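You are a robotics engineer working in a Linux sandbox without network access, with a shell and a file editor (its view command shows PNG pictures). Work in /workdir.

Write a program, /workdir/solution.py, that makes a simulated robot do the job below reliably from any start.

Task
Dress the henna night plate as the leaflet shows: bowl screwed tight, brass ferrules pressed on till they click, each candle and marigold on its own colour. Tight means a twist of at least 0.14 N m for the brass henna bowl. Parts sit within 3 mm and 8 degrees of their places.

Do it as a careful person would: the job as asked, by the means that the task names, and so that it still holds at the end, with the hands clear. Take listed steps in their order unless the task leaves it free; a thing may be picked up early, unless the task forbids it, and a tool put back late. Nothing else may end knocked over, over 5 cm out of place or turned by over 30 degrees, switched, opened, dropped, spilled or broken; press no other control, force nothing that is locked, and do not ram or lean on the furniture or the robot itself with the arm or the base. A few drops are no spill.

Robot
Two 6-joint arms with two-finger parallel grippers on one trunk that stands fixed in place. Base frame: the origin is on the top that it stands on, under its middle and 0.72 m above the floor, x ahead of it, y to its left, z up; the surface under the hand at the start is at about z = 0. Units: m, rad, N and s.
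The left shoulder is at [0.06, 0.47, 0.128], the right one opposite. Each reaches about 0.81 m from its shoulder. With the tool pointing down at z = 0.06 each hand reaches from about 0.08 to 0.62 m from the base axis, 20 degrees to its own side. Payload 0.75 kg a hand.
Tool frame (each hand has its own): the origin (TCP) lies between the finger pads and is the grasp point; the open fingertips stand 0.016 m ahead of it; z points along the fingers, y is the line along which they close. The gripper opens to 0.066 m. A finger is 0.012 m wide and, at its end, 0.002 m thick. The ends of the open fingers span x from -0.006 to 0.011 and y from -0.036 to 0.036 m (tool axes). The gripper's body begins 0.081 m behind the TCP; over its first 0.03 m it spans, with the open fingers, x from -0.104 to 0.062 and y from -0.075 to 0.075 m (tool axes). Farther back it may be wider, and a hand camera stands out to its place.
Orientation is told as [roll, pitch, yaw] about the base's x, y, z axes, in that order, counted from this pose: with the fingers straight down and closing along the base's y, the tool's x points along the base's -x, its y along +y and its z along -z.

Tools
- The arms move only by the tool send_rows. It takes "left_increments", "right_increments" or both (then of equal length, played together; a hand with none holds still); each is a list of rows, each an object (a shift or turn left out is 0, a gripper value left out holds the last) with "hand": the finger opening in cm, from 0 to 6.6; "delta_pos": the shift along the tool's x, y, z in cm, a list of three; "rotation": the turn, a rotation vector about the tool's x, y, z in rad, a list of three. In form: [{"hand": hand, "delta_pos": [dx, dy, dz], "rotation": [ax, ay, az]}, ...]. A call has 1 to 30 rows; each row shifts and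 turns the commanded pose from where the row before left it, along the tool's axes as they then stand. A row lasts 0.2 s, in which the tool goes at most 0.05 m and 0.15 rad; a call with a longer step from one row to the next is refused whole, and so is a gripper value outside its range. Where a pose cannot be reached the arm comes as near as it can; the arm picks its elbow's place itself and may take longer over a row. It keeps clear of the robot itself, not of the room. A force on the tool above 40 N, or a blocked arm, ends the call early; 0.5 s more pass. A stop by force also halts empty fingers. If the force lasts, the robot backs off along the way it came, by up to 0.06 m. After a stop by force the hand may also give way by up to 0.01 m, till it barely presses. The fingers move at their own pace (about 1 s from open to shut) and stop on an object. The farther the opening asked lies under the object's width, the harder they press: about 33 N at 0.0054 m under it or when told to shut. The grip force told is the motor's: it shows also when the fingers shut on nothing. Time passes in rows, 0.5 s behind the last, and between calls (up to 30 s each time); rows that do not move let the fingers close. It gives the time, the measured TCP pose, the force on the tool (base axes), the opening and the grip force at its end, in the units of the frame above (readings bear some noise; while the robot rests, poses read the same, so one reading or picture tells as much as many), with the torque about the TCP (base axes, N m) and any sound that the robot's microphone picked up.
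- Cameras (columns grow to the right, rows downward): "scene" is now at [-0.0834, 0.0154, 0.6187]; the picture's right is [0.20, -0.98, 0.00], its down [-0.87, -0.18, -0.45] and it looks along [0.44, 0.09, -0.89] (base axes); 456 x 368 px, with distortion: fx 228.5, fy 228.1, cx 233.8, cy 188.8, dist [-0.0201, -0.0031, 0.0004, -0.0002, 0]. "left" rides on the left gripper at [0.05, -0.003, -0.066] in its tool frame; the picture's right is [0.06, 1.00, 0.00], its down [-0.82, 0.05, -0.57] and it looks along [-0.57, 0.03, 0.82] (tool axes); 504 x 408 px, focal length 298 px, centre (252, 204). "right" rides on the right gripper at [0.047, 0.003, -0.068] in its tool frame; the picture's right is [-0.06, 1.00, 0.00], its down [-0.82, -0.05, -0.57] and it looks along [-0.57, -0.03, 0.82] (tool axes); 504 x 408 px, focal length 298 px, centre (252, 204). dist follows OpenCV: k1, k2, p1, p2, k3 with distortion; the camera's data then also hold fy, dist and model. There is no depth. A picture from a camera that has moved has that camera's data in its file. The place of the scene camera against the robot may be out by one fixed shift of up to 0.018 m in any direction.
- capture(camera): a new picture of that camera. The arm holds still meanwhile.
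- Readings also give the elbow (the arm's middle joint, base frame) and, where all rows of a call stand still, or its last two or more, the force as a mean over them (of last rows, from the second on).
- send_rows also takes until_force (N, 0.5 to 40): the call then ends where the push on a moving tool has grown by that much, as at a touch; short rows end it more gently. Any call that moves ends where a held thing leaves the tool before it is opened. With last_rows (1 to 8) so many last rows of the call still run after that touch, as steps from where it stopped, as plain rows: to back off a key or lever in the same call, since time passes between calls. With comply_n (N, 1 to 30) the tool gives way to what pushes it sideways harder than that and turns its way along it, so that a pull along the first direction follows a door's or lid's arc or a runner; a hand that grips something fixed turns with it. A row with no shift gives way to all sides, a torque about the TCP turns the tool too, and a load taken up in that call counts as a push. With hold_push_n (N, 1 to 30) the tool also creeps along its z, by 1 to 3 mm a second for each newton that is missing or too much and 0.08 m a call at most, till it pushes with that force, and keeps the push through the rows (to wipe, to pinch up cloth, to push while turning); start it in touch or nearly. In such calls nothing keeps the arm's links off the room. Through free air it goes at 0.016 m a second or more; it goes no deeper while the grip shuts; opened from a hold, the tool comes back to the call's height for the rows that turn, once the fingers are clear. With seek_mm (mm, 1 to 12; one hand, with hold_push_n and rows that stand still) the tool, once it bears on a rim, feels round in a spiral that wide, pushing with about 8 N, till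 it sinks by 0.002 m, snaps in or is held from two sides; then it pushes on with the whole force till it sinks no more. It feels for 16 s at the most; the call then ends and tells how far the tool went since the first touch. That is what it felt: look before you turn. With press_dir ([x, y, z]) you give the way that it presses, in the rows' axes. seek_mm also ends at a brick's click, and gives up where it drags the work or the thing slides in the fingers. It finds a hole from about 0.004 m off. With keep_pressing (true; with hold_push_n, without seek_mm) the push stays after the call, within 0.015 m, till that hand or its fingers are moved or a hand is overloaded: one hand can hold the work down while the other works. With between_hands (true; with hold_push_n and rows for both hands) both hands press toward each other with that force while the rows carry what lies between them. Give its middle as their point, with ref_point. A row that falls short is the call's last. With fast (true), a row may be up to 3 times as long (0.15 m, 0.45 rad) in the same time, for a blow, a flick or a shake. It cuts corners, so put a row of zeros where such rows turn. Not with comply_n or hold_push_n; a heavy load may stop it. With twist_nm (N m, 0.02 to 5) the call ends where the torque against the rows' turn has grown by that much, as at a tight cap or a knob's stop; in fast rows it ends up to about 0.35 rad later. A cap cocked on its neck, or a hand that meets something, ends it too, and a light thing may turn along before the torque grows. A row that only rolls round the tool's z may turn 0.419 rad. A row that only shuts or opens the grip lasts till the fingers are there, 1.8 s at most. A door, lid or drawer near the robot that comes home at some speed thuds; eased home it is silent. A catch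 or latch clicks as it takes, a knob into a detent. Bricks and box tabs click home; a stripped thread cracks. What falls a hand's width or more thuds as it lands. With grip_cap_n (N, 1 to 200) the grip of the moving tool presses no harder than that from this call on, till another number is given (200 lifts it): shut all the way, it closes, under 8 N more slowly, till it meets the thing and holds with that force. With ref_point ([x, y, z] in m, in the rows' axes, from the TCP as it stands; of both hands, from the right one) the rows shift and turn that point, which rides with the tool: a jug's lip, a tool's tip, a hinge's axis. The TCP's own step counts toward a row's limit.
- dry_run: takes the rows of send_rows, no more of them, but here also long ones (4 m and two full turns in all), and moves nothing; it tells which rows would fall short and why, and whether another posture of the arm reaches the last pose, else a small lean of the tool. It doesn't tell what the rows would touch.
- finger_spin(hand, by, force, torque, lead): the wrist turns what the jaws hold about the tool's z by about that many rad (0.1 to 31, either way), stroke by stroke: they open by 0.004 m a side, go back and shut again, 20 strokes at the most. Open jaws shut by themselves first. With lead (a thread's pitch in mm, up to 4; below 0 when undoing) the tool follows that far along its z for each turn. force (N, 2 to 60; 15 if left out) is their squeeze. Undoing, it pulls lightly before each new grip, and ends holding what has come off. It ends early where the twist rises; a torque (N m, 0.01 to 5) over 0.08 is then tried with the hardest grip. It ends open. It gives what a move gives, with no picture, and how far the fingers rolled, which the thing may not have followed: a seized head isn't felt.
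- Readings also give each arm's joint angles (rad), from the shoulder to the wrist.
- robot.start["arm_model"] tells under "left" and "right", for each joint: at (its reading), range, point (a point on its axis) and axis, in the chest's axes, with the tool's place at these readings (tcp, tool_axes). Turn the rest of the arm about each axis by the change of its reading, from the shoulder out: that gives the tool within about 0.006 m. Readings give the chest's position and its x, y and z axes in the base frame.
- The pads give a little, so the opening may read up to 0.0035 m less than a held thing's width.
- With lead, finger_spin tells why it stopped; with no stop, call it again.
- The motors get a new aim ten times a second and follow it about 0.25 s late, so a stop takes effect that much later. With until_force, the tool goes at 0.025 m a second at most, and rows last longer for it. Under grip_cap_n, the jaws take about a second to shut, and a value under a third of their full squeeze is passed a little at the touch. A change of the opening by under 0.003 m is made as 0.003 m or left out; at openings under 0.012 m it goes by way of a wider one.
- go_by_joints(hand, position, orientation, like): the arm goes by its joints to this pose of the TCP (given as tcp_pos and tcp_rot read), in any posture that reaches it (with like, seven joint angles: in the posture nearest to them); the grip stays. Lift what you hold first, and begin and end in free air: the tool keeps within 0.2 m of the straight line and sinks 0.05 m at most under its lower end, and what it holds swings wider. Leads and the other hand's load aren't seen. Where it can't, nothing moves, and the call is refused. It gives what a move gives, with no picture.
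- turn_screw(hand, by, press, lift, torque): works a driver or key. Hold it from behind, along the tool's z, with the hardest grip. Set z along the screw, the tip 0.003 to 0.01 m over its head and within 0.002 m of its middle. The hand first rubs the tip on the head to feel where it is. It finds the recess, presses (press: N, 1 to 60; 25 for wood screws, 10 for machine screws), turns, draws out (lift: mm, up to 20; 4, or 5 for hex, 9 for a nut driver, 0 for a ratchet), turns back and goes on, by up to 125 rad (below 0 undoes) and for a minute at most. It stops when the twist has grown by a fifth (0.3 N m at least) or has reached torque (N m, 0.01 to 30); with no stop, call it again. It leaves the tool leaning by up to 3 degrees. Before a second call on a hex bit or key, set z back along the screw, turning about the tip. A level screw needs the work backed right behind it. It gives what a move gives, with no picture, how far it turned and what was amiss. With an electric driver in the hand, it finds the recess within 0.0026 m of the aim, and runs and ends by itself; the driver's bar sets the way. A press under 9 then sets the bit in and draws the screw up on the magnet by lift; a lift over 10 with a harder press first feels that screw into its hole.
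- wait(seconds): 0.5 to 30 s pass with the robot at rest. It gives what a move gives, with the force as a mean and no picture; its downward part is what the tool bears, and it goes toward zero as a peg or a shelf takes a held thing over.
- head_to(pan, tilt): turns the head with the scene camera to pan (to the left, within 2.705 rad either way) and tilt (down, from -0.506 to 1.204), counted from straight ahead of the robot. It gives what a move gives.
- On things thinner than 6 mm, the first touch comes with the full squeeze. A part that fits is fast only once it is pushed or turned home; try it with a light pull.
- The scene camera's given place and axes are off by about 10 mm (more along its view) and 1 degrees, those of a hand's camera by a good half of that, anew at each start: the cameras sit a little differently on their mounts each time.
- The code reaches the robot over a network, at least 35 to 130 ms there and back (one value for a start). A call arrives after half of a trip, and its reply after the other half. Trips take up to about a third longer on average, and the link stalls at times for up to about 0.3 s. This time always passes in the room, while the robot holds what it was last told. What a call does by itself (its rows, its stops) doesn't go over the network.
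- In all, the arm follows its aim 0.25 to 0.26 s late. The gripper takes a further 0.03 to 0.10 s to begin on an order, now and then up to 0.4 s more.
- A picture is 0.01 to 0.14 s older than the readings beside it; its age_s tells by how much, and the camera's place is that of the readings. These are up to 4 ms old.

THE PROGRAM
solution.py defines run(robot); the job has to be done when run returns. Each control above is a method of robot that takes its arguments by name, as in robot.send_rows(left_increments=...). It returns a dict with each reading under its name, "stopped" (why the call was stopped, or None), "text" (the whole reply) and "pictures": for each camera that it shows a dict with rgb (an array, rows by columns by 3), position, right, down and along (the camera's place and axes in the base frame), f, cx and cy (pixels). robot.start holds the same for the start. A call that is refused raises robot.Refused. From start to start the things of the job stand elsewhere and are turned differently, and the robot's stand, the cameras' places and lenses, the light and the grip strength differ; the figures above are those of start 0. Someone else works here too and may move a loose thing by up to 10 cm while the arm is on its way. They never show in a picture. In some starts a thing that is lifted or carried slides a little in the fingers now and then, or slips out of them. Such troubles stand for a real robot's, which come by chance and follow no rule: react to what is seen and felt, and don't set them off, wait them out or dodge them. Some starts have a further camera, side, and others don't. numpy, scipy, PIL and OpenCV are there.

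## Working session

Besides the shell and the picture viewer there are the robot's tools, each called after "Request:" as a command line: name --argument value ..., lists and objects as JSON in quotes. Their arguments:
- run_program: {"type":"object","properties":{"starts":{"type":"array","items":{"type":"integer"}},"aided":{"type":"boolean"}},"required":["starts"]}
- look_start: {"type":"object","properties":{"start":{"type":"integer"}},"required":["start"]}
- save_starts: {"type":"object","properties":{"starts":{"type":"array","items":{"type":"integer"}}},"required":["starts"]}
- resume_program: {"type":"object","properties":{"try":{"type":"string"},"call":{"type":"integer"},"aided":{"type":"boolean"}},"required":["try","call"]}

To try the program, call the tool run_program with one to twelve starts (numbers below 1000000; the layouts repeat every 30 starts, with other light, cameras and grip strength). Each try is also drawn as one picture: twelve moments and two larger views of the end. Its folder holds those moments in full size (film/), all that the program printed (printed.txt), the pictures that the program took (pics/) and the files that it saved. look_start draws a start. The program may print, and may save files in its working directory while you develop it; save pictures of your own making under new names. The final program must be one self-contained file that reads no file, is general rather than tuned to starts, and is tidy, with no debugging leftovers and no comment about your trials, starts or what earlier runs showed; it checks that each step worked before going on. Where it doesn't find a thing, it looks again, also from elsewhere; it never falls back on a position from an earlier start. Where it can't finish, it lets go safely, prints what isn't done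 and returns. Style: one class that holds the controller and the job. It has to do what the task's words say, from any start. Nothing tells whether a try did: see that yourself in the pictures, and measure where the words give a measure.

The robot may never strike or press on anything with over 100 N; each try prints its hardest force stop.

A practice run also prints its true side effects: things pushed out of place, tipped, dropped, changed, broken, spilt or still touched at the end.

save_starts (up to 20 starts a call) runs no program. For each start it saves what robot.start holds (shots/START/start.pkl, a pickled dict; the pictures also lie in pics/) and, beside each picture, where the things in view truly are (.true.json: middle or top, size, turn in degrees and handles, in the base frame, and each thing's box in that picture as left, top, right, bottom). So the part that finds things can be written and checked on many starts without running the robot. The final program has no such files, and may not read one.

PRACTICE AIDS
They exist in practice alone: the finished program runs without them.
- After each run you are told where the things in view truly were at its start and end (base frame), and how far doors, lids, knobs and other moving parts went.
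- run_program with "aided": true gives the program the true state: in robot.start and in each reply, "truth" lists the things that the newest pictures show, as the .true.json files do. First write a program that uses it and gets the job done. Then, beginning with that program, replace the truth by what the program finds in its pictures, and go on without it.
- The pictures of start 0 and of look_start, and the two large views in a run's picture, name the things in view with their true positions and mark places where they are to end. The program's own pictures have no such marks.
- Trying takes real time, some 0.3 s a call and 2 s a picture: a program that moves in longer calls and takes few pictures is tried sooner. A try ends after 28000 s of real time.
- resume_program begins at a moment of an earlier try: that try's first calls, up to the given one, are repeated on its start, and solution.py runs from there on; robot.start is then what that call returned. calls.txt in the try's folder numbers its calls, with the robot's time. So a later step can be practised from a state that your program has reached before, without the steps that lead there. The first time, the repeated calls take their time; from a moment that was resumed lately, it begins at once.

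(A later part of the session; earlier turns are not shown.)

```bash
cd /workdir && cat dev/src/22_part.py dev/src/24_find.py
```

```text
    # ------------------------------------------------------------------ a part in a picture

    def bare(self, kind, pose):
        """The part's profile without what is sunk into a block, a socket or a ferrule."""
        profile, foot = SHAPES[kind].profile, pose[:3, 3]
        sunk = 0.0
        if kind in MOUTH_HEIGHT and pose[2, 2] > 0.97:
            if np.linalg.norm(carry(self.plate, FLOWERS)[:, :2] - foot[:2], axis=1).min() < 0.005:
                sunk = FACE_HEIGHT + MOUTH_HEIGHT[kind] - foot[2]
            elif kind == "candle" and self.on_block(foot):
                sunk = BLOCK_HEIGHT - foot[2]
        return np.maximum(profile, [0, np.clip(sunk, 0, profile[2, 1] - 1e-4)])

    def on_block(self, at):
        return any(np.abs(at - block)[:2].max() < BLOCK_SIZE / 2 for block in self.blocks)

    def draw(self, view, kind, pose):
        """An image that holds, where the part would show, the number of its piece plus one."""
        profile = self.bare(kind, pose)
        rings = self.project(view, carry(pose, profile[:, None, :1] * RING + profile[:, None, 1:] * UP))
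        rings = (16 * np.clip(rings, -2000, 2000)).astype(np.int32)
        eye = (view.pose[:3, 3] - pose[:3, 3]) @ pose[:3, 2]
        image = np.zeros(view.value.shape, np.uint8)
        for i in np.argsort(-np.abs((profile[1:, 1] + profile[:-1, 1]) / 2 - eye), kind="stable"):
            cv2.fillConvexPoly(image, cv2.convexHull(rings[i:i + 2].reshape(-1, 2)), int(i) + 1, shift=4)
        return image

    def match(self, view, part, pose):
        """The telling area in which the part would show, and how much of it has the right colours (both in pixels)."""
        image = self.draw(view, part.kind, pose)
        x, y, width, height = cv2.boundingRect(image)
        box = np.s_[y:y + height, x:x + width]
        pieces, area, right = image[box], 0, 0.0
        colours = np.array([None] + self.colours_of(part))
        for colour in set(colours[1:]):
            shown = (colours == colour)[pieces] & self.telling(view, colour)[box]
            area, right = area + shown.sum(), right + self.coloured(view, colour)[box][shown].sum()
        return area, right

    @staticmethod
    def colours_of(part):
        form = SHAPES[part.kind]
        return [form.painted.get(i, part.colour) for i in range(len(form.profile) - 1)]

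    def outline(self, view, kind, pose):
        """Points of the part's outline in its own frame, and their outward normals in the picture."""
        profile = self.bare(kind, pose)
        eye = carry(inverse(pose), view.pose[:3, 3])
        (radii, heights), (widen, rise) = profile[:-1].T, np.diff(profile, axis=0).T
        ring = circle(64)
        facing = rise[:, None] * (ring @ eye - radii[:, None]) - (widen * (eye[2] - heights))[:, None]
        i, k = np.nonzero(facing[:-1] * facing[1:] < 0)
        points, tangents = [ring[k] * radii[i + 1, None] + UP * heights[i + 1, None]], [np.cross(UP, ring[k])]
        for i in np.flatnonzero(rise > 0):
            cosine = (radii[i] + widen[i] / rise[i] * (eye[2] - heights[i])) / (np.hypot(*eye[:2]) + 1e-9)
            count = int(np.hypot(widen[i], rise[i]) / 0.0013) + 1
            for sign in (-1, 1) if abs(cosine) < 1 else ():
                out = rz(np.arctan2(eye[1], eye[0]) + sign * np.arccos(cosine))[:, 0]
                along = widen[i] * out + rise[i] * UP
                points.append(radii[i] * out + heights[i] * UP + (np.arange(count)[:, None] + 0.5) / count * along)
                tangents.append(np.tile(unit(along), (count, 1)))
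        points, tangents = np.concatenate(points), np.concatenate(tangents)
        pixels = self.project(view, carry(pose, points))
        normals = (self.project(view, carry(pose, points + 1e-5 * tangents)) - pixels)[:, ::-1] * [1, -1]
        normals /= np.linalg.norm(normals, axis=1, keepdims=True) + 1e-12
        inside = self.sample(self.draw(view, kind, pose) > 0, pixels + np.array([-2, 2])[:, None, None] * normals) > 0.5
        keep = inside[0] != inside[1]
        return points[keep], (normals * np.where(inside[0], 1, -1)[:, None])[keep]

    def edges(self, view, pose, points, normals, inside, reach):
        """Search along the normals for where the image `inside` falls off.

        Returns the points that are in sight, their normals, the pixels found and how clear each edge is.
        """
        if not len(points):
            return points, normals, normals, np.zeros(0)
        steps = np.arange(-reach - 3, reach + 3.1, 0.5)
        lines = self.project(view, carry(pose, points))[:, None] + steps[:, None] * normals[:, None]
        rgb, window = self.sample(view.rgb, lines), np.lib.stride_tricks.sliding_window_view
        drop = window(self.sample(inside, lines), 13, axis=1) @ np.r_[[0.2] * 5, 0, 0, 0, [-0.2] * 5]
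        slope = np.linalg.norm(rgb[:, 2:] - rgb[:, :-2], axis=2)[:, 4:-4]
        strength = np.sqrt(slope[:, 1:-1]) * (0.25 + np.clip(drop, -0.24, 1)) * np.exp(-0.5 * (steps[6:-6] / reach) ** 2)
        peaks = (slope[:, 1:-1] >= slope[:, 2:]) & (slope[:, 1:-1] > slope[:, :-2])
        i, k = np.arange(len(points)), (strength * peaks).argmax(1)
        a, b, c = (slope[i, k + d] for d in range(3))
        found = lines[i, k + 6] + 0.25 * np.clip((c - a) / (2 * b - a - c + 1e-6), -1, 1)[:, None] * normals
        clear = np.minimum(b / 15, 1) * np.clip(0.3 + 0.9 * drop[i, k], 0, 1) * peaks[i, k]
        seen = window(self.sample(view.free, lines), 13, axis=1)[i, k].min(1) > 0.9
        return points[seen], normals[seen], found[seen], clear[seen]

    def part_edges(self, view, part, pose, reach):
        """The edges of a part. From above, the bowl's wall mirrors the table, but the inside of its rim is clear."""
        top, found = carry(pose, SHAPES[part.kind].length * UP), []
        steep = unit(view.pose[:3, 3] - top) @ pose[:3, 2] if part.kind == "bowl" else 0.0
        if steep > 0.2:
            pixels = self.project(view, carry(pose, BOWL_RIM))
            normals = (np.roll(pixels, 1, 0) - np.roll(pixels, -1, 0))[:, ::-1] * [1, -1]
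            normals /= np.linalg.norm(normals, axis=1, keepdims=True) + 1e-12
            found.append(self.edges(view, pose, BOWL_RIM, normals, -1.5 * np.log(view.value + 5), reach))
        if steep < 0.75:
            inside = sum(self.coloured(view, colour) for colour in set(self.colours_of(part)) - {"henna"})
            found.append(self.edges(view, pose, *self.outline(view, part.kind, pose), inside, reach))
        return [np.concatenate(columns) for columns in zip(*found)]

    def fit_part(self, views, part, pose, prior, reaches=(8, 4, 2, 1.5)):
        """Move the part's outline onto its edges in the pictures.

        `prior` gives, for a pose, what else is known as misses in standard deviations. Returns the pose and the
        share of the visible outline that lies on an edge.
        """
        for reach in reaches:
            found = [(view, *self.part_edges(view, part, pose, reach)) for view in views]

            def misses(x):
                moved = nudged(pose, np.r_[x, 0])
                return np.concatenate([((self.project(view, carry(moved, points)) - pixels) * normals).sum(1)
                                       for view, points, normals, pixels, _ in found])

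            weights = np.concatenate([item[4] for item in found])
            step = np.zeros(5)
            for _ in range(2):
                trust = np.sqrt(weights / (1 + (misses(step) / (0.35 * reach)) ** 2)) / 1.5
                step = fit(lambda x: np.r_[trust * misses(x), prior(nudged(pose, np.r_[x, 0]))], [0.01] * 3 + [0.3] * 2, 2)
            on_edge = ((np.abs(misses(step)) < 1.2) * weights).sum() / (len(weights) + 10)
            pose = nudged(pose, np.r_[step, 0])
        return pose, on_edge

    @staticmethod
    def lowest(kind, pose):
        """Height of the part's lowest point."""
        radii, heights = SHAPES[kind].profile.T
        return pose[2, 3] + (heights * pose[2, 2] - radii * np.hypot(*pose[:2, 2])).min()

    @staticmethod
    def middle(kind, pose):
        return pose[:3, 3] + SHAPES[kind].heart * pose[:3, 2]

    def resting(self, kind, at, tilt=0.0, heading=0.0):
        """The pose of a part that rests over the point `at`, its top tilted towards the heading."""
        pose = frame(at, rz(heading) @ ry(tilt))
        pose[:3, 3] -= SHAPES[kind].heart * pose[:3, 2]
        return shifted(pose, (at[2] - self.lowest(kind, pose)) * UP)

    # ------------------------------------------------------------------ finding things

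    def telling(self, view, colour):
        """Mask of the pixels in which this colour would betray a part: not the fingers, the leaflet or like paint."""
        if colour not in view.telling:
            known = np.zeros(view.value.shape, np.uint8)
            if self.leaflet is not None and colour != "henna":
                corners = [[0, y, z] for y in np.linspace(-0.5, 0.5, 8) for z in np.linspace(0.04, 1, 6)]
                self.paint(known, view, carry(self.leaflet, np.array(corners) * (0, *LEAFLET_SIZE)))
            for place, painted in zip(FLOWERS, FLOWER_COLOURS):
                if painted in ALIKE[colour]:
                    self.paint(known, view, carry(self.plate, place + 0.022 * RING))
                if painted in ("pink", "orange") and colour in ("brass", "orange"):
                    self.paint(known, view, carry(self.plate, place + np.r_[0.009 * RING, 0.009 * RING + 0.018 * UP]))
            for a, b in zip(RING, np.roll(RING, 1, 0)) if colour in ("brass", "orange") else ():
                self.paint(known, view, carry(self.plate, np.array([r * p + z * UP for p in (a, b) for r, z in RIM])))
            view.telling[colour] = view.free & (known == 0)
        return view.telling[colour]

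    def mosaic(self, views, points, layers):
        """Sums over the pictures, at these points, of the images that `layers` gives for each."""
        total = 0
        for view in views:
            near = np.linalg.norm(points - view.pose[:3, 3], axis=-1) < 0.56
            total = total + self.sample(np.dstack(layers(view)), self.project(view, points)) * near[..., None]
        return np.moveaxis(total, -1, 0)

    def find_leaflet(self, views):
        """The leaflet's pose, from the printed plates on its white sheet."""
        rings = np.array([[[0, y + s * a * p[0], z + s * b * p[1]] for y, z, a, b in PRINTS for p in circle(8, 0.4)]
                          for s in (0.72, 1.22)])
        best, steps = np.array([0.5, 0.08, 0.0]), np.array([0.008, 0.008, 0.05])
        for counts in ((13, 32, 3), (3, 3, 3)):
            xs, ys, yaws = (b + s * np.arange(-n, n + 1) for b, s, n in zip(best, steps, counts))
            places = np.array([[x, y, 0] for x in xs for y in ys])
            scores = []
            for yaw in yaws:
                points = places[:, None] + (rings @ (rz(yaw) @ ry(LEAFLET_LEAN)).T)[:, None]
                colour, seen = self.mosaic(views, points, lambda v: [np.minimum(v.saturation, 0.55) * v.free, v.free])
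                mean = colour / (seen + 1e-3)
                scores.append(((mean[0] - mean[1]) * np.minimum(seen.min(0), 2)).mean(1))
            i, k = np.unravel_index(np.argmax(scores), np.shape(scores))
            best, steps = np.r_[places[k, :2], yaws[i]], steps / 3
        return frame([*best[:2], 0], rz(best[2]) @ ry(LEAFLET_LEAN)) if np.max(scores) > 0.2 else None

    def find_blocks(self, views):
        """The middles of the two wooden blocks, from their edges against the paler table."""
        colour, seen = self.mosaic(views, TABLE + BLOCK_HEIGHT * UP, lambda v: [np.minimum(v.saturation, 0.5) * v.free, v.free])
        mean, half = colour / (seen + 1e-3), round(BLOCK_SIZE / CELL / 2)
        sides = []
        for axis, size in ((0, (2 * half - 3, 3)), (1, (3, 2 * half - 3))):
            strip = cv2.blur(mean, size)
            sides += [np.roll(strip, s * (half - 2), axis) - np.roll(strip, s * (half + 4), axis) for s in (-1, 1)]
        score = np.sort(np.clip(sides, -0.1, 0.25), 0)[:3].mean(0) + 0.2 * np.mean(sides, 0)
        score[(np.linalg.norm(TABLE - self.plate[:3, 3], axis=2) < PLATE_RADIUS + 0.04) | (TABLE[..., 0] > 0.5)
              | (cv2.erode(seen, np.ones((2 * half, 2 * half))) < 0.5)] = 0
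        blocks = []
        while len(blocks) < 2 and score.max() > 0.08:
            blocks.append(TABLE.reshape(-1, 3)[score.argmax()])
            score[np.abs(TABLE - blocks[-1]).max(2) < BLOCK_SIZE] = 0
        return blocks

    def spots(self, views, part, near=None, within=0.0):
        """Points of the table over which the pictures agree on a patch of the part's colours, likeliest first."""
        form, colours = SHAPES[part.kind], set(self.colours_of(part))

        def layers(view):
            telling = self.telling(view, part.colour)
            return [sum(self.coloured(view, colour) for colour in these) * telling
                    for these in (colours, colours - {"stem"})] + [telling]

        size = 2 * round(0.75 * form.radius / CELL) + 1
        disc = cv2.getStructuringElement(cv2.MORPH_ELLIPSE, (size, size)).astype(np.float32)
        found = []
        for height in (form.heart, form.radius) if part.kind == "candle" else (form.heart,):
            every, own, seen = (cv2.filter2D(x, -1, disc / disc.sum()) for x in self.mosaic(views, TABLE + height * UP, layers))
            share = cv2.GaussianBlur(np.minimum(every, 4 * own) / (seen + 0.3), (0, 0), 1.0)
            peak = (share > 0.3) & (share >= cv2.dilate(share, np.ones((7, 7))))
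            if near is not None:
                peak &= np.linalg.norm((TABLE - near)[..., :2], axis=2) < within
            found += zip(share[peak], TABLE[peak])
        return [at for _, at in sorted(found, key=lambda item: -item[0])]

    def floor(self, kind, at):
        """Height of what a part rests on at this point."""
        if np.linalg.norm(at[:2] - self.plate[:2, 3]) < PLATE_RADIUS - 0.01:
            return FACE_HEIGHT
        return BLOCK_HEIGHT if kind != "candle" and self.on_block(at) else 0.0

    def recognise(self, views, part, at):
        """The pose near `at` in which the part fits the pictures best, and how well it does (0 to 1)."""
        form = SHAPES[part.kind]
        at = np.r_[at[:2], self.floor(part.kind, at)]
        standing = self.resting(part.kind, at)

        def worth(view):
            ahead = (at - view.pose[:3, 3]) @ view.pose[:3, 2] > 0.05
            return self.match(view, part, standing)[0] if ahead else 0

        views = [view for area, view in sorted(zip(map(worth, views), views), key=lambda item: -item[0]) if area > 60]
        views = [view for view in views if view.side == views[0].side][:3]
        if not views:
            return standing, 0.0

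        def gain(pose):
            return sum(2 * right - area for area, right in (self.match(view, part, pose) for view in views))

        fits = []
        for tilt in form.rests:
            lying = 0.1 < tilt < 3.1
            guesses = [self.resting(part.kind, at, tilt, heading) for heading in np.arange(12 if lying else 1) * np.pi / 6]

            def prior(pose):
                leaning = np.arccos(np.clip(pose[2, 2], -1, 1)) - tilt if lying else pose[:2, 2]
                loose = lying and part.kind == "marigold"
                return np.r_[(self.lowest(part.kind, pose) - at[2]) / 0.002, leaning / (0.1 if loose else 0.015)]

            for guess in sorted(guesses, key=gain)[-3 if part.kind == "ferrule" else -1:]:
                pose, on_edge = self.fit_part(views, part, guess, prior, (12, 6, 3, 1.5))
                area, right = np.sum([self.match(view, part, pose) for view in views], 0)
                fits.append((2 * right - area + (on_edge + (0 if tilt else 0.05)) * area, pose, on_edge * right / (area + 1)))
        _, pose, quality = max(fits, key=lambda item: item[0])
        return pose, quality

    def openness(self, view, pose):
        """Evidence that a ferrule's wide mouth is at its top (above 0) rather than at its foot (below 0)."""
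        length = SHAPES["ferrule"].length
        top = (view.pose[:3, 3] - pose[:3, 3]) @ pose[:3, 2] > length / 2
        end, sign = pose[:3, 3] + top * length * pose[:3, 2], 1 if top else -1
        offset = view.pose[:3, 3] - end
        across = 0.018 * view.focal * sign * (offset @ pose[:3, 2]) / (offset @ offset)
        pixels = self.project(view, end + np.array([0.0015, 0.0062, 0.012])[:, None, None] * (RING @ pose[:3, :3].T))
        if across < 9 or self.sample(view.free, pixels).mean() < 0.9:
            return 0.0
        middle, between, rim = np.log(np.median(self.sample(view.value, pixels), axis=1) + 5)
        return sign * np.clip((rim - between) - (between - middle), -0.6, 0.6) * min(across / 20, 1)
```

```bash
cd /workdir && cat dev/src/30_room.py dev/src/40_ready.py dev/src/44_survey.py dev/src/50_plan.py
```

```text
    # ------------------------------------------------------------------ keeping clear

    def body(self, side, q, opening=OPEN, load=None):
        """Balls (x, y, z, radius) that fill the arm and what it holds."""
        arm = self.arm[side]
        tool, elbow, wrist, _ = self.chain(side, q + arm.offset)
        fingers = [FINGER * [1, s, 1, 1] + [0, s * opening / 2, 0, 0] for s in (-1, 1)]
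        balls = np.concatenate(fingers + [GRIPPER] + ([] if load is None else [load]))
        forearm = [np.r_[wrist + s * (elbow - wrist), 0.04] for s in np.linspace(0, 1, 7)]
        balls = np.concatenate([np.c_[carry(tool, balls[:, :3]), balls[:, 3]], forearm])
        return np.c_[carry(arm.base, balls[:, :3]), balls[:, 3]]

    @staticmethod
    def part_balls(kind, pose):
        """Balls that fill a part."""
        balls = np.array(PART_BALLS[kind]) / 1000
        return np.c_[carry(pose, balls[:, :3]), balls[:, 3]]

    def room(self, side, without=None, alone=False):
        """What this arm has to keep clear of: rings (x, y, radius, half width, top), boxes and balls."""
        rings, boxes = list(FIXED_RINGS), list(FIXED_BOXES) + list(self.boxes.values())
        if self.plate is not None:
            rings.append((*self.plate[:2, 3], PLATE_RADIUS - 0.005, 0.006, RIM_HEIGHT))
            rings += [(*place[:2], 0, 0.007, RIM_HEIGHT) for place in carry(self.plate, FLOWERS[::2])]
        other = OTHER[side]
        balls = [MAST] + ([] if alone else [self.body(other, self.joints(other))])
        balls += [self.part_balls(part.kind, part.pose) for part in self.parts
                  if part.pose is not None and part is not without and part is not self.arm[side].held]
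        return SimpleNamespace(rings=np.array(rings), boxes=[(inverse(pose), half) for pose, half in boxes],
                               balls=np.concatenate(balls))

    @staticmethod
    def gaps(room, balls):
        """Each ball's distance from the nearest thing in the room, the table left aside."""
        def outside(overs):
            return np.linalg.norm(np.maximum(overs, 0), axis=-1) + np.minimum(overs.max(-1), 0)

        points, rings = balls[:, None, :3], room.rings
        across = np.abs(np.linalg.norm(points[..., :2] - rings[:, :2], axis=2) - rings[:, 2]) - rings[:, 3]
        gap = outside(np.stack([across, points[..., 2] - rings[:, 4]], -1)).min(1)
        gap = np.minimum(gap, (np.linalg.norm(points - room.balls[:, :3], axis=2) - room.balls[:, 3]).min(1))
        for into, half in room.boxes:
            gap = np.minimum(gap, outside(np.abs(carry(into, balls[:, :3])) - half))
        return gap - balls[:, 3]

    def clearances(self, room, side, q, opening=OPEN, load=None):
        """The arm's distance from the things in the room, and from the table."""
        balls = self.body(side, q, opening, load)
        return np.array([self.gaps(room, balls).min(), (balls[:, 2] - balls[:, 3]).min()])

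    def route(self, side, goal, opening, load=None):
        """Corners, in joint space, of a free way from here to the goal. The margins taper towards its ends."""
        room, start = self.room(side), self.joints(side)
        ends = [self.clearances(room, side, q, opening, load) - 0.003 for q in (start, goal)]
        tips = [self.tool(side, q)[:3, 3] for q in (start, goal)]

        def free(a, b):
            steps = int(np.abs((b - a) * [0.6, 0.6, 0.5, 0.25, 0.25, 0.12]).sum() / 0.02) + 2
            for s in sorted(np.linspace(0, 1, steps + 1)[1:], key=lambda s: abs(s - 0.5)):
                q = a + s * (b - a)
                tip = self.tool(side, q)[:3, 3]
                need = np.min([[0.02, 0.055]] + [end + [0.15, 0.3] * np.linalg.norm(tip - at, keepdims=True)
                                                 for end, at in zip(ends, tips)], 0)
                if np.any(self.clearances(room, side, q, opening, load) < need):
                    return False
            return True

        def raised(q, height):
            pose = self.tool(side, q)
            inward = unit((SHOULDER[side] - pose[:3, 3]) * [1, 1, 0])
            tries = (self.solve(side, shifted(pose, height * UP + pull * inward)) for pull in (0, 0.02, 0.05, 0.1, -0.05))
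            return next((x for x in tries if x is not None), q)

        if free(start, goal):
            return [start, goal]
        for height in (0.025, 0.05, 0.1, 0.16):
            a, b = (raised(q, max(height + max(t[2] for t in tips) - tip[2], 0)) for q, tip in zip((start, goal), tips))
            if not (free(start, a) and free(b, goal)):
                continue
            if free(a, b):
                return [start, a, b, goal]
            for x, y in ((0.28, 0.3), (0.28, 0.15), (0.33, 0.0)):
                via = self.solve(side, frame([x, -HANDED[side] * y, 0.1 + height], tool_axes(HANDED[side] * 0.7)))
                for roll in () if via is None else (a[5], b[5], (a[5] + b[5]) / 2):
                    via[5] = roll
                    if free(a, via) and free(via, b):
                        return [start, a, via, b, goal]
        raise NoWay("no free way for the arm")

    def travel(self, side, goal):
        """Take the arm round everything to the joint angles `goal`."""
        held = self.arm[side].held
        load = None if held is None else self.part_balls(held.kind, held.in_hand)
        corners = self.route(side, goal, self.reply[side + "_opening"], load)
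        pace = 0.04 if held is None else 0.022
        stopped = self.follow(side, [q for a, b in zip(corners, corners[1:]) for q in self.swing_path(side, a, b, pace)])
        if stopped:
            raise Trouble(stopped)

    def park(self, side):
        rest = self.solve(side, frame([0.28, -HANDED[side] * 0.42, 0.24], tool_axes(0.0)))
        if np.abs(self.joints(side) - rest).max() > 0.1:
            self.travel(side, rest)

    def aim(self, side, target, axes, distance, sight=(-0.33, 0.0, 0.94)):
        """The tool's pose that shows the target, from that far off, below the fingers in the picture."""
        return frame(target - axes @ (distance * np.array(sight) + self.arm[side].mount[:3, 3]), axes)

    def viewpoints(self, side, target, distance):
        """Free postures that show the target from that far off; steep views and short ways come first."""
        room, now, found = self.room(side), self.joints(side), []
        bearing = np.arctan2(*(target - SHOULDER[side])[1::-1])
        for yaw in bearing + np.linspace(-2.4, 2.4, 9):
            for lean in (-0.3, 0.0, 0.25, 0.5):
                q = self.solve(side, self.aim(side, target, tool_axes(yaw, lean), distance))
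                if q is not None and q[2] > 0.6 and self.clearances(room, side, q).min() > 0.015:
                    found.append((abs(lean + 0.1) + 0.15 * np.abs(q - now).sum(), q))
        return [q for _, q in sorted(found, key=lambda item: item[0])]

    # ------------------------------------------------------------------ getting ready

    def first_sight(self):
        """Find the plate before the arms are calibrated."""
        for side, x, y in (("left", 0.29, 0.06), ("right", 0.29, 0.04), ("left", 0.2, 0.16), ("right", 0.36, -0.04)):
            self.park(OTHER[side])
            self.travel(side, self.viewpoints(side, np.array([x, y, 0.0]), 0.36)[0])
            plate = self.see_plate(self.look(side), loose=True)
            if plate is not None:
                self.plate = self.levelled(plate)
                return
        raise Trouble("the plate is nowhere to be seen")

    def sight_plate(self, side, count=9):
        """Look at the plate in well spread postures; returns the sightings that `calibrate` takes."""
        self.park(OTHER[side])
        room, postures = self.room(side), []
        for yaw in HANDED[side] * 0.9 + np.linspace(-2.2, 2.2, 7):
            for tilt in np.r_[0.45 * circle(8), [[0, 0, 0]]]:
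                for distance in (0.22, 0.34):
                    axes = turn(tilt) @ tool_axes(yaw, -0.1)
                    q = self.solve(side, self.aim(side, self.plate[:3, 3], axes, distance))
                    if q is not None and q[2] > 0.6 and self.clearances(room, side, q).min() > 0.03:
                        postures.append(q)
        scaled = np.array(postures) * [2, 2, 2, 1.5, 1.5, 0.5]
        chosen = [int(np.argmax(scaled[:, 2]))]
        while len(chosen) < count:
            chosen.append(int(np.linalg.norm(scaled[:, None] - scaled[chosen], axis=2).min(1).argmax()))
        sightings = []
        for q in sorted((postures[i] for i in chosen), key=lambda q: q[5]):
            self.travel(side, q)
            view = self.look(side)
            plate = self.see_plate(view, loose=True)
            if plate is not None and view.dots >= 30:
                sightings.append((side, view.q, inverse(view.pose) @ plate))
        return sightings

    def get_ready(self):
        """Find the plate and calibrate both arms on it."""
        for side in SIDES:
            self.jump(side, self.solve(side, frame([0.28, -HANDED[side] * 0.42, 0.24], tool_axes(0.0))))
        for _ in range(3):
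            self.first_sight()
            sightings = self.sight_plate("left") + self.sight_plate("right")
            if min(sum(s[0] == side for s in sightings) for side in SIDES) >= 6 and self.calibrate(sightings).max() < 0.0015:
                return
        raise Trouble("the arms could not be calibrated on the plate")

    # ------------------------------------------------------------------ surveying the table

    def in_sight(self, side, q, points):
        """Which points the camera shows from near by, steeply and clear of the open fingers."""
        camera = self.tool(side, q) @ self.arm[side].mount
        offset = points - camera[:3, 3]
        seen, distance = offset @ camera[:3, :3], np.linalg.norm(offset, axis=1)
        u, v = (seen[:, :2] / np.maximum(seen[:, 2:], 1e-3)).T
        return ((np.abs(u) < 0.75) & (np.abs(v) < 0.6) & ((v < -0.3) | (np.abs(u) < 0.28))
                & (distance < 0.48) & (-offset[:, 2] > 0.65 * distance))

    def sweep(self, side, points, distance, most):
        """Pictures that show as many as may be of these points twice."""
        self.park(OTHER[side])
        self.open(side, OPEN)
        room, postures = self.room(side), []
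        for target in self.random.choice(points, 500):
            axes = tool_axes(self.random.uniform(-np.pi, np.pi), self.random.uniform(-0.45, 0.35))
            q = self.solve(side, self.aim(side, target, axes, distance))
            if q is not None and q[2] > 0.6 and self.clearances(room, side, q).min() > 0.025:
                postures.append(q)
        shows = np.array([self.in_sight(side, q, points) for q in postures]).reshape(-1, len(points))
        eyes = np.array([carry(self.tool(side, q), self.arm[side].mount[:3, 3]) for q in postures])
        need, chosen = np.full(len(points), 2), []
        while len(chosen) < most and len(postures) and (shows @ need**2).max() > 0.02 * len(points):
            best = (shows @ need**2).argmax()
            chosen.append(postures[best])
            need = np.maximum(need - shows[best], 0)
            shows[np.linalg.norm(eyes - eyes[best], axis=1) < 0.2 * distance] = False
        return self.visit(side, sorted(chosen, key=lambda q: q[5]))

    def visit(self, side, postures):
        """A picture in each of these postures that the arm can get to."""
        views = []
        for q in postures:
            try:
                self.travel(side, q)
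            except NoWay:
                continue
            views.append(self.look(side))
        return views

    def sweep_table(self):
        """Pictures of the whole work place, each arm taking its own half."""
        points = TABLE[10:-20:8, 22:-18:8].reshape(-1, 3)
        for base in [np.zeros(3), *SHOULDER.values()]:
            points = points[np.linalg.norm((points - base)[:, :2], axis=1) > (0.12 if base.any() else 0.06)]
        return [view for side in SIDES
                for view in self.sweep(side, points[HANDED[side] * (points[:, 1] - 0.05) < 0.02], 0.35, 8)]

    def assign(self, views, parts, near=None, within=0.0):
        """Give each of these like parts the pose of one that the pictures show and that isn't accounted for."""
        kind, found = parts[0].kind, []
        others = [self.middle(p.kind, p.pose) for p in self.parts if p.pose is not None and not any(p is x for x in parts)]
        spots = [at for at in self.spots(views, parts[0], near, within)
                 if all(np.linalg.norm((at - other)[:2]) > 0.012 for other in others)]
        for pose, quality in sorted((self.recognise(views, parts[0], at) for at in spots[:len(parts) + 6]), key=lambda f: -f[1]):
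            middle = self.middle(kind, pose)
            if quality > SURE[kind] and all(np.linalg.norm(middle - other) > 0.016 for other in others):
                found.append(pose)
                others.append(middle)
        for part, pose in zip(parts, found + [None] * len(parts)):
            part.pose = pose

    def survey(self):
        """Find the leaflet, the blocks and the parts; what doesn't show is looked for again from elsewhere."""
        self.parts = [SimpleNamespace(kind=kind, colour=colour, pose=None, in_hand=None, place=None)
                      for kind, colour, count in PARTS for _ in range(count)]
        views = []
        for _ in range(3):
            views += self.sweep_table()
            self.leaflet, self.blocks = self.find_leaflet(views), self.find_blocks(views)
            for kind, colour, _ in PARTS:
                self.assign(views, [p for p in self.parts if (p.kind, p.colour) == (kind, colour)])
            if self.leaflet is not None and len(self.blocks) == 2 and all(p.pose is not None for p in self.parts):
                break
        if self.leaflet is not None:
            width, height = LEAFLET_SIZE
            self.boxes["leaflet"] = (self.leaflet @ frame([0.1, 0, height / 2]), np.array([0.1, width / 2, height / 2]) + 0.004)
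        del self.boxes["table"]
        for i, block in enumerate(self.blocks):
            self.boxes[i] = (frame(block), np.array([BLOCK_SIZE / 2 + 0.003, BLOCK_SIZE / 2 + 0.003, BLOCK_HEIGHT]))

    # ------------------------------------------------------------------ choosing grips

    @staticmethod
    def grasp(kind, pose, spin, angle):
        """The tool's pose for a grip on the part, `spin` round its axis and leaning by `angle` degrees against it."""
        axis = pose[:3, 2]
        upright = abs(axis[2]) > 0.995
        own = (np.eye(3) if axis[2] > 0 else DOWN) if upright else rz(np.arctan2(axis[1], axis[0])) @ ry(np.arccos(axis[2]))
        axes = own @ tool_axes(spin, np.radians(angle))
        return frame(pose[:3, 3] + SHAPES[kind].grip * axis - axes @ PINCH[kind], axes)

    def backed_off(self, side, tool, way, distance):
        """Joint angles with the tool moved that far along `way`, or as far as the arm's reach allows."""
        inward = unit((SHOULDER[side] - tool[:3, 3]) * [1, 1, 0])
        tries = (self.solve(side, shifted(tool, share * distance * way + pull * inward))
                 for share, pull in ((1, 0), (0.8, 0), (0.7, 0.004)))
        return next((q for q in tries if q is not None and q[2] > 0.47), None)

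    def grasp_cost(self, room, side, kind, tool):
        """How awkward a grip is; None if the hand can't get there and away again."""
        lean, cant = np.arccos(-tool[2, 2]), abs(tool[2, 1])
        q = self.solve(side, tool) if lean < 0.96 and cant < 0.4 else None
        if q is None or abs(q[5]) > 2.8:
            return None
        back, above = self.backed_off(side, tool, -tool[:3, 2], 0.045), self.backed_off(side, tool, UP, 0.04)
        if back is None or above is None or max(np.abs(x - q).max() for x in (back, above)) > 0.6:
            return None
        gap, height = self.clearances(room, side, q, SPAN[kind])
        if gap < 0.001 or height < 0.001:
            return None
        gap = min(gap, *(self.clearances(room, side, x, SPAN[kind])[0] for x in (back, above)))
        if gap < 0.001:
            return None
        return (0.25 * lean**2 + 2 * cant + 0.6 * max(1 - gap / 0.015, 0) ** 2 + 1.5 * max(0.85 - q[2], 0)
                + max(0.55 - q[4], 0) + 0.01 * q[5] ** 2 + 0.03 * q[3] ** 2)

    def holds(self, rooms, kind, pose, angles=ANGLES):
        """For each (side, angle) that can take the part at this pose, the least cost and its spin."""
        found = {}
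        lying = abs(pose[2, 2]) < 0.995
        spins = np.add.outer([0, np.pi], [0, -0.18, 0.18, -0.36, 0.36]).ravel() if lying else np.arange(24) * np.pi / 12
        for side, room in rooms.items():
            for angle in angles if np.linalg.norm((pose[:3, 3] - SHOULDER[side])[:2]) < 0.78 else ():
                for spin in spins:
                    best = found.get((side, angle), (np.inf,))[0]
                    if lying and 2 * abs(np.sin(spin)) >= best:
                        continue
                    cost = self.grasp_cost(room, side, kind, self.grasp(kind, pose, spin, angle))
                    if cost is not None and cost < best:
                        found[side, angle] = (cost, spin)
        return found

    def free_spots(self, room, near, count=5):
        """Open places on the table for putting a part down, the handiest for both arms first."""
        points = TABLE[45:150:4, 45:230:4].reshape(-1, 3)
        gaps = self.gaps(room, np.c_[points + 0.012 * UP, np.zeros(len(points))])
        reach = np.array([np.linalg.norm((points - shoulder)[:, :2], axis=1) for shoulder in SHOULDER.values()])
        score = (np.minimum(gaps, 0.07) - 0.2 * np.maximum(reach.max(0) - 0.58, 0) - 0.4 * np.maximum(reach.min(0) - 0.48, 0)
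                 - 0.03 * np.linalg.norm(points - near, axis=1) - np.maximum(0.15 - np.linalg.norm(points, axis=1), 0))
        score[(gaps < 0.035) | (np.linalg.norm(points - self.plate[:3, 3], axis=1) < PLATE_RADIUS)] = -np.inf
        spots = []
        while len(spots) < count and score.max() > -np.inf:
            spots.append(points[score.argmax()])
            score[np.linalg.norm(points - spots[-1], axis=1) < 0.09] = -np.inf
        return spots

    def plan(self, part, seat):
        """The first move of the cheapest way to get a part to its seat, by way of the table if need be.

        Returns the side, the angle, the spin of the grip, and the pose on the table to go to (None for the seat).
        """
        kind = part.kind
        rooms = {side: self.room(side, part, alone=True) for side in SIDES}
        start = self.holds(rooms, kind, part.pose)
        onward = {hold: (cost + FITTING[kind][hold[1]], None)
                  for hold, (cost, _) in self.holds(rooms, kind, seat, FITTING[kind]).items()}

        def best():
            return min(((start[hold][0] + onward[hold][0], hold) for hold in start if hold in onward), default=(np.inf, None))

        spots, stops = self.free_spots(rooms["left"], part.pose[:3, 3]), []
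        for tilt, headings, good in ((0, 1, 1.5), (LYING[kind], 8, 3.0)):
            if best()[0] < good:
                break
            poses = [self.resting(kind, at, np.radians(tilt), h * np.pi / 4) for at in spots for h in range(headings)]
            risk = 2.0 if kind == "marigold" and not tilt else 1.0
            stops += [(pose, risk, self.holds(rooms, kind, pose)) for pose in poses]
            for pose, risk, there in stops * 3:
                rest = min((there[hold][0] + onward[hold][0] for hold in there if hold in onward), default=np.inf)
                for hold, (cost, _) in there.items():
                    if cost + risk + rest < onward.get(hold, (np.inf,))[0]:
                        onward[hold] = (cost + risk + rest, pose)
        cost, hold = best()
        if hold is None:
            raise Trouble(f"no grip gets the {kind} to its place")
        return SimpleNamespace(side=hold[0], angle=hold[1], spin=start[hold][1], stop=onward[hold][1], cost=cost)
```

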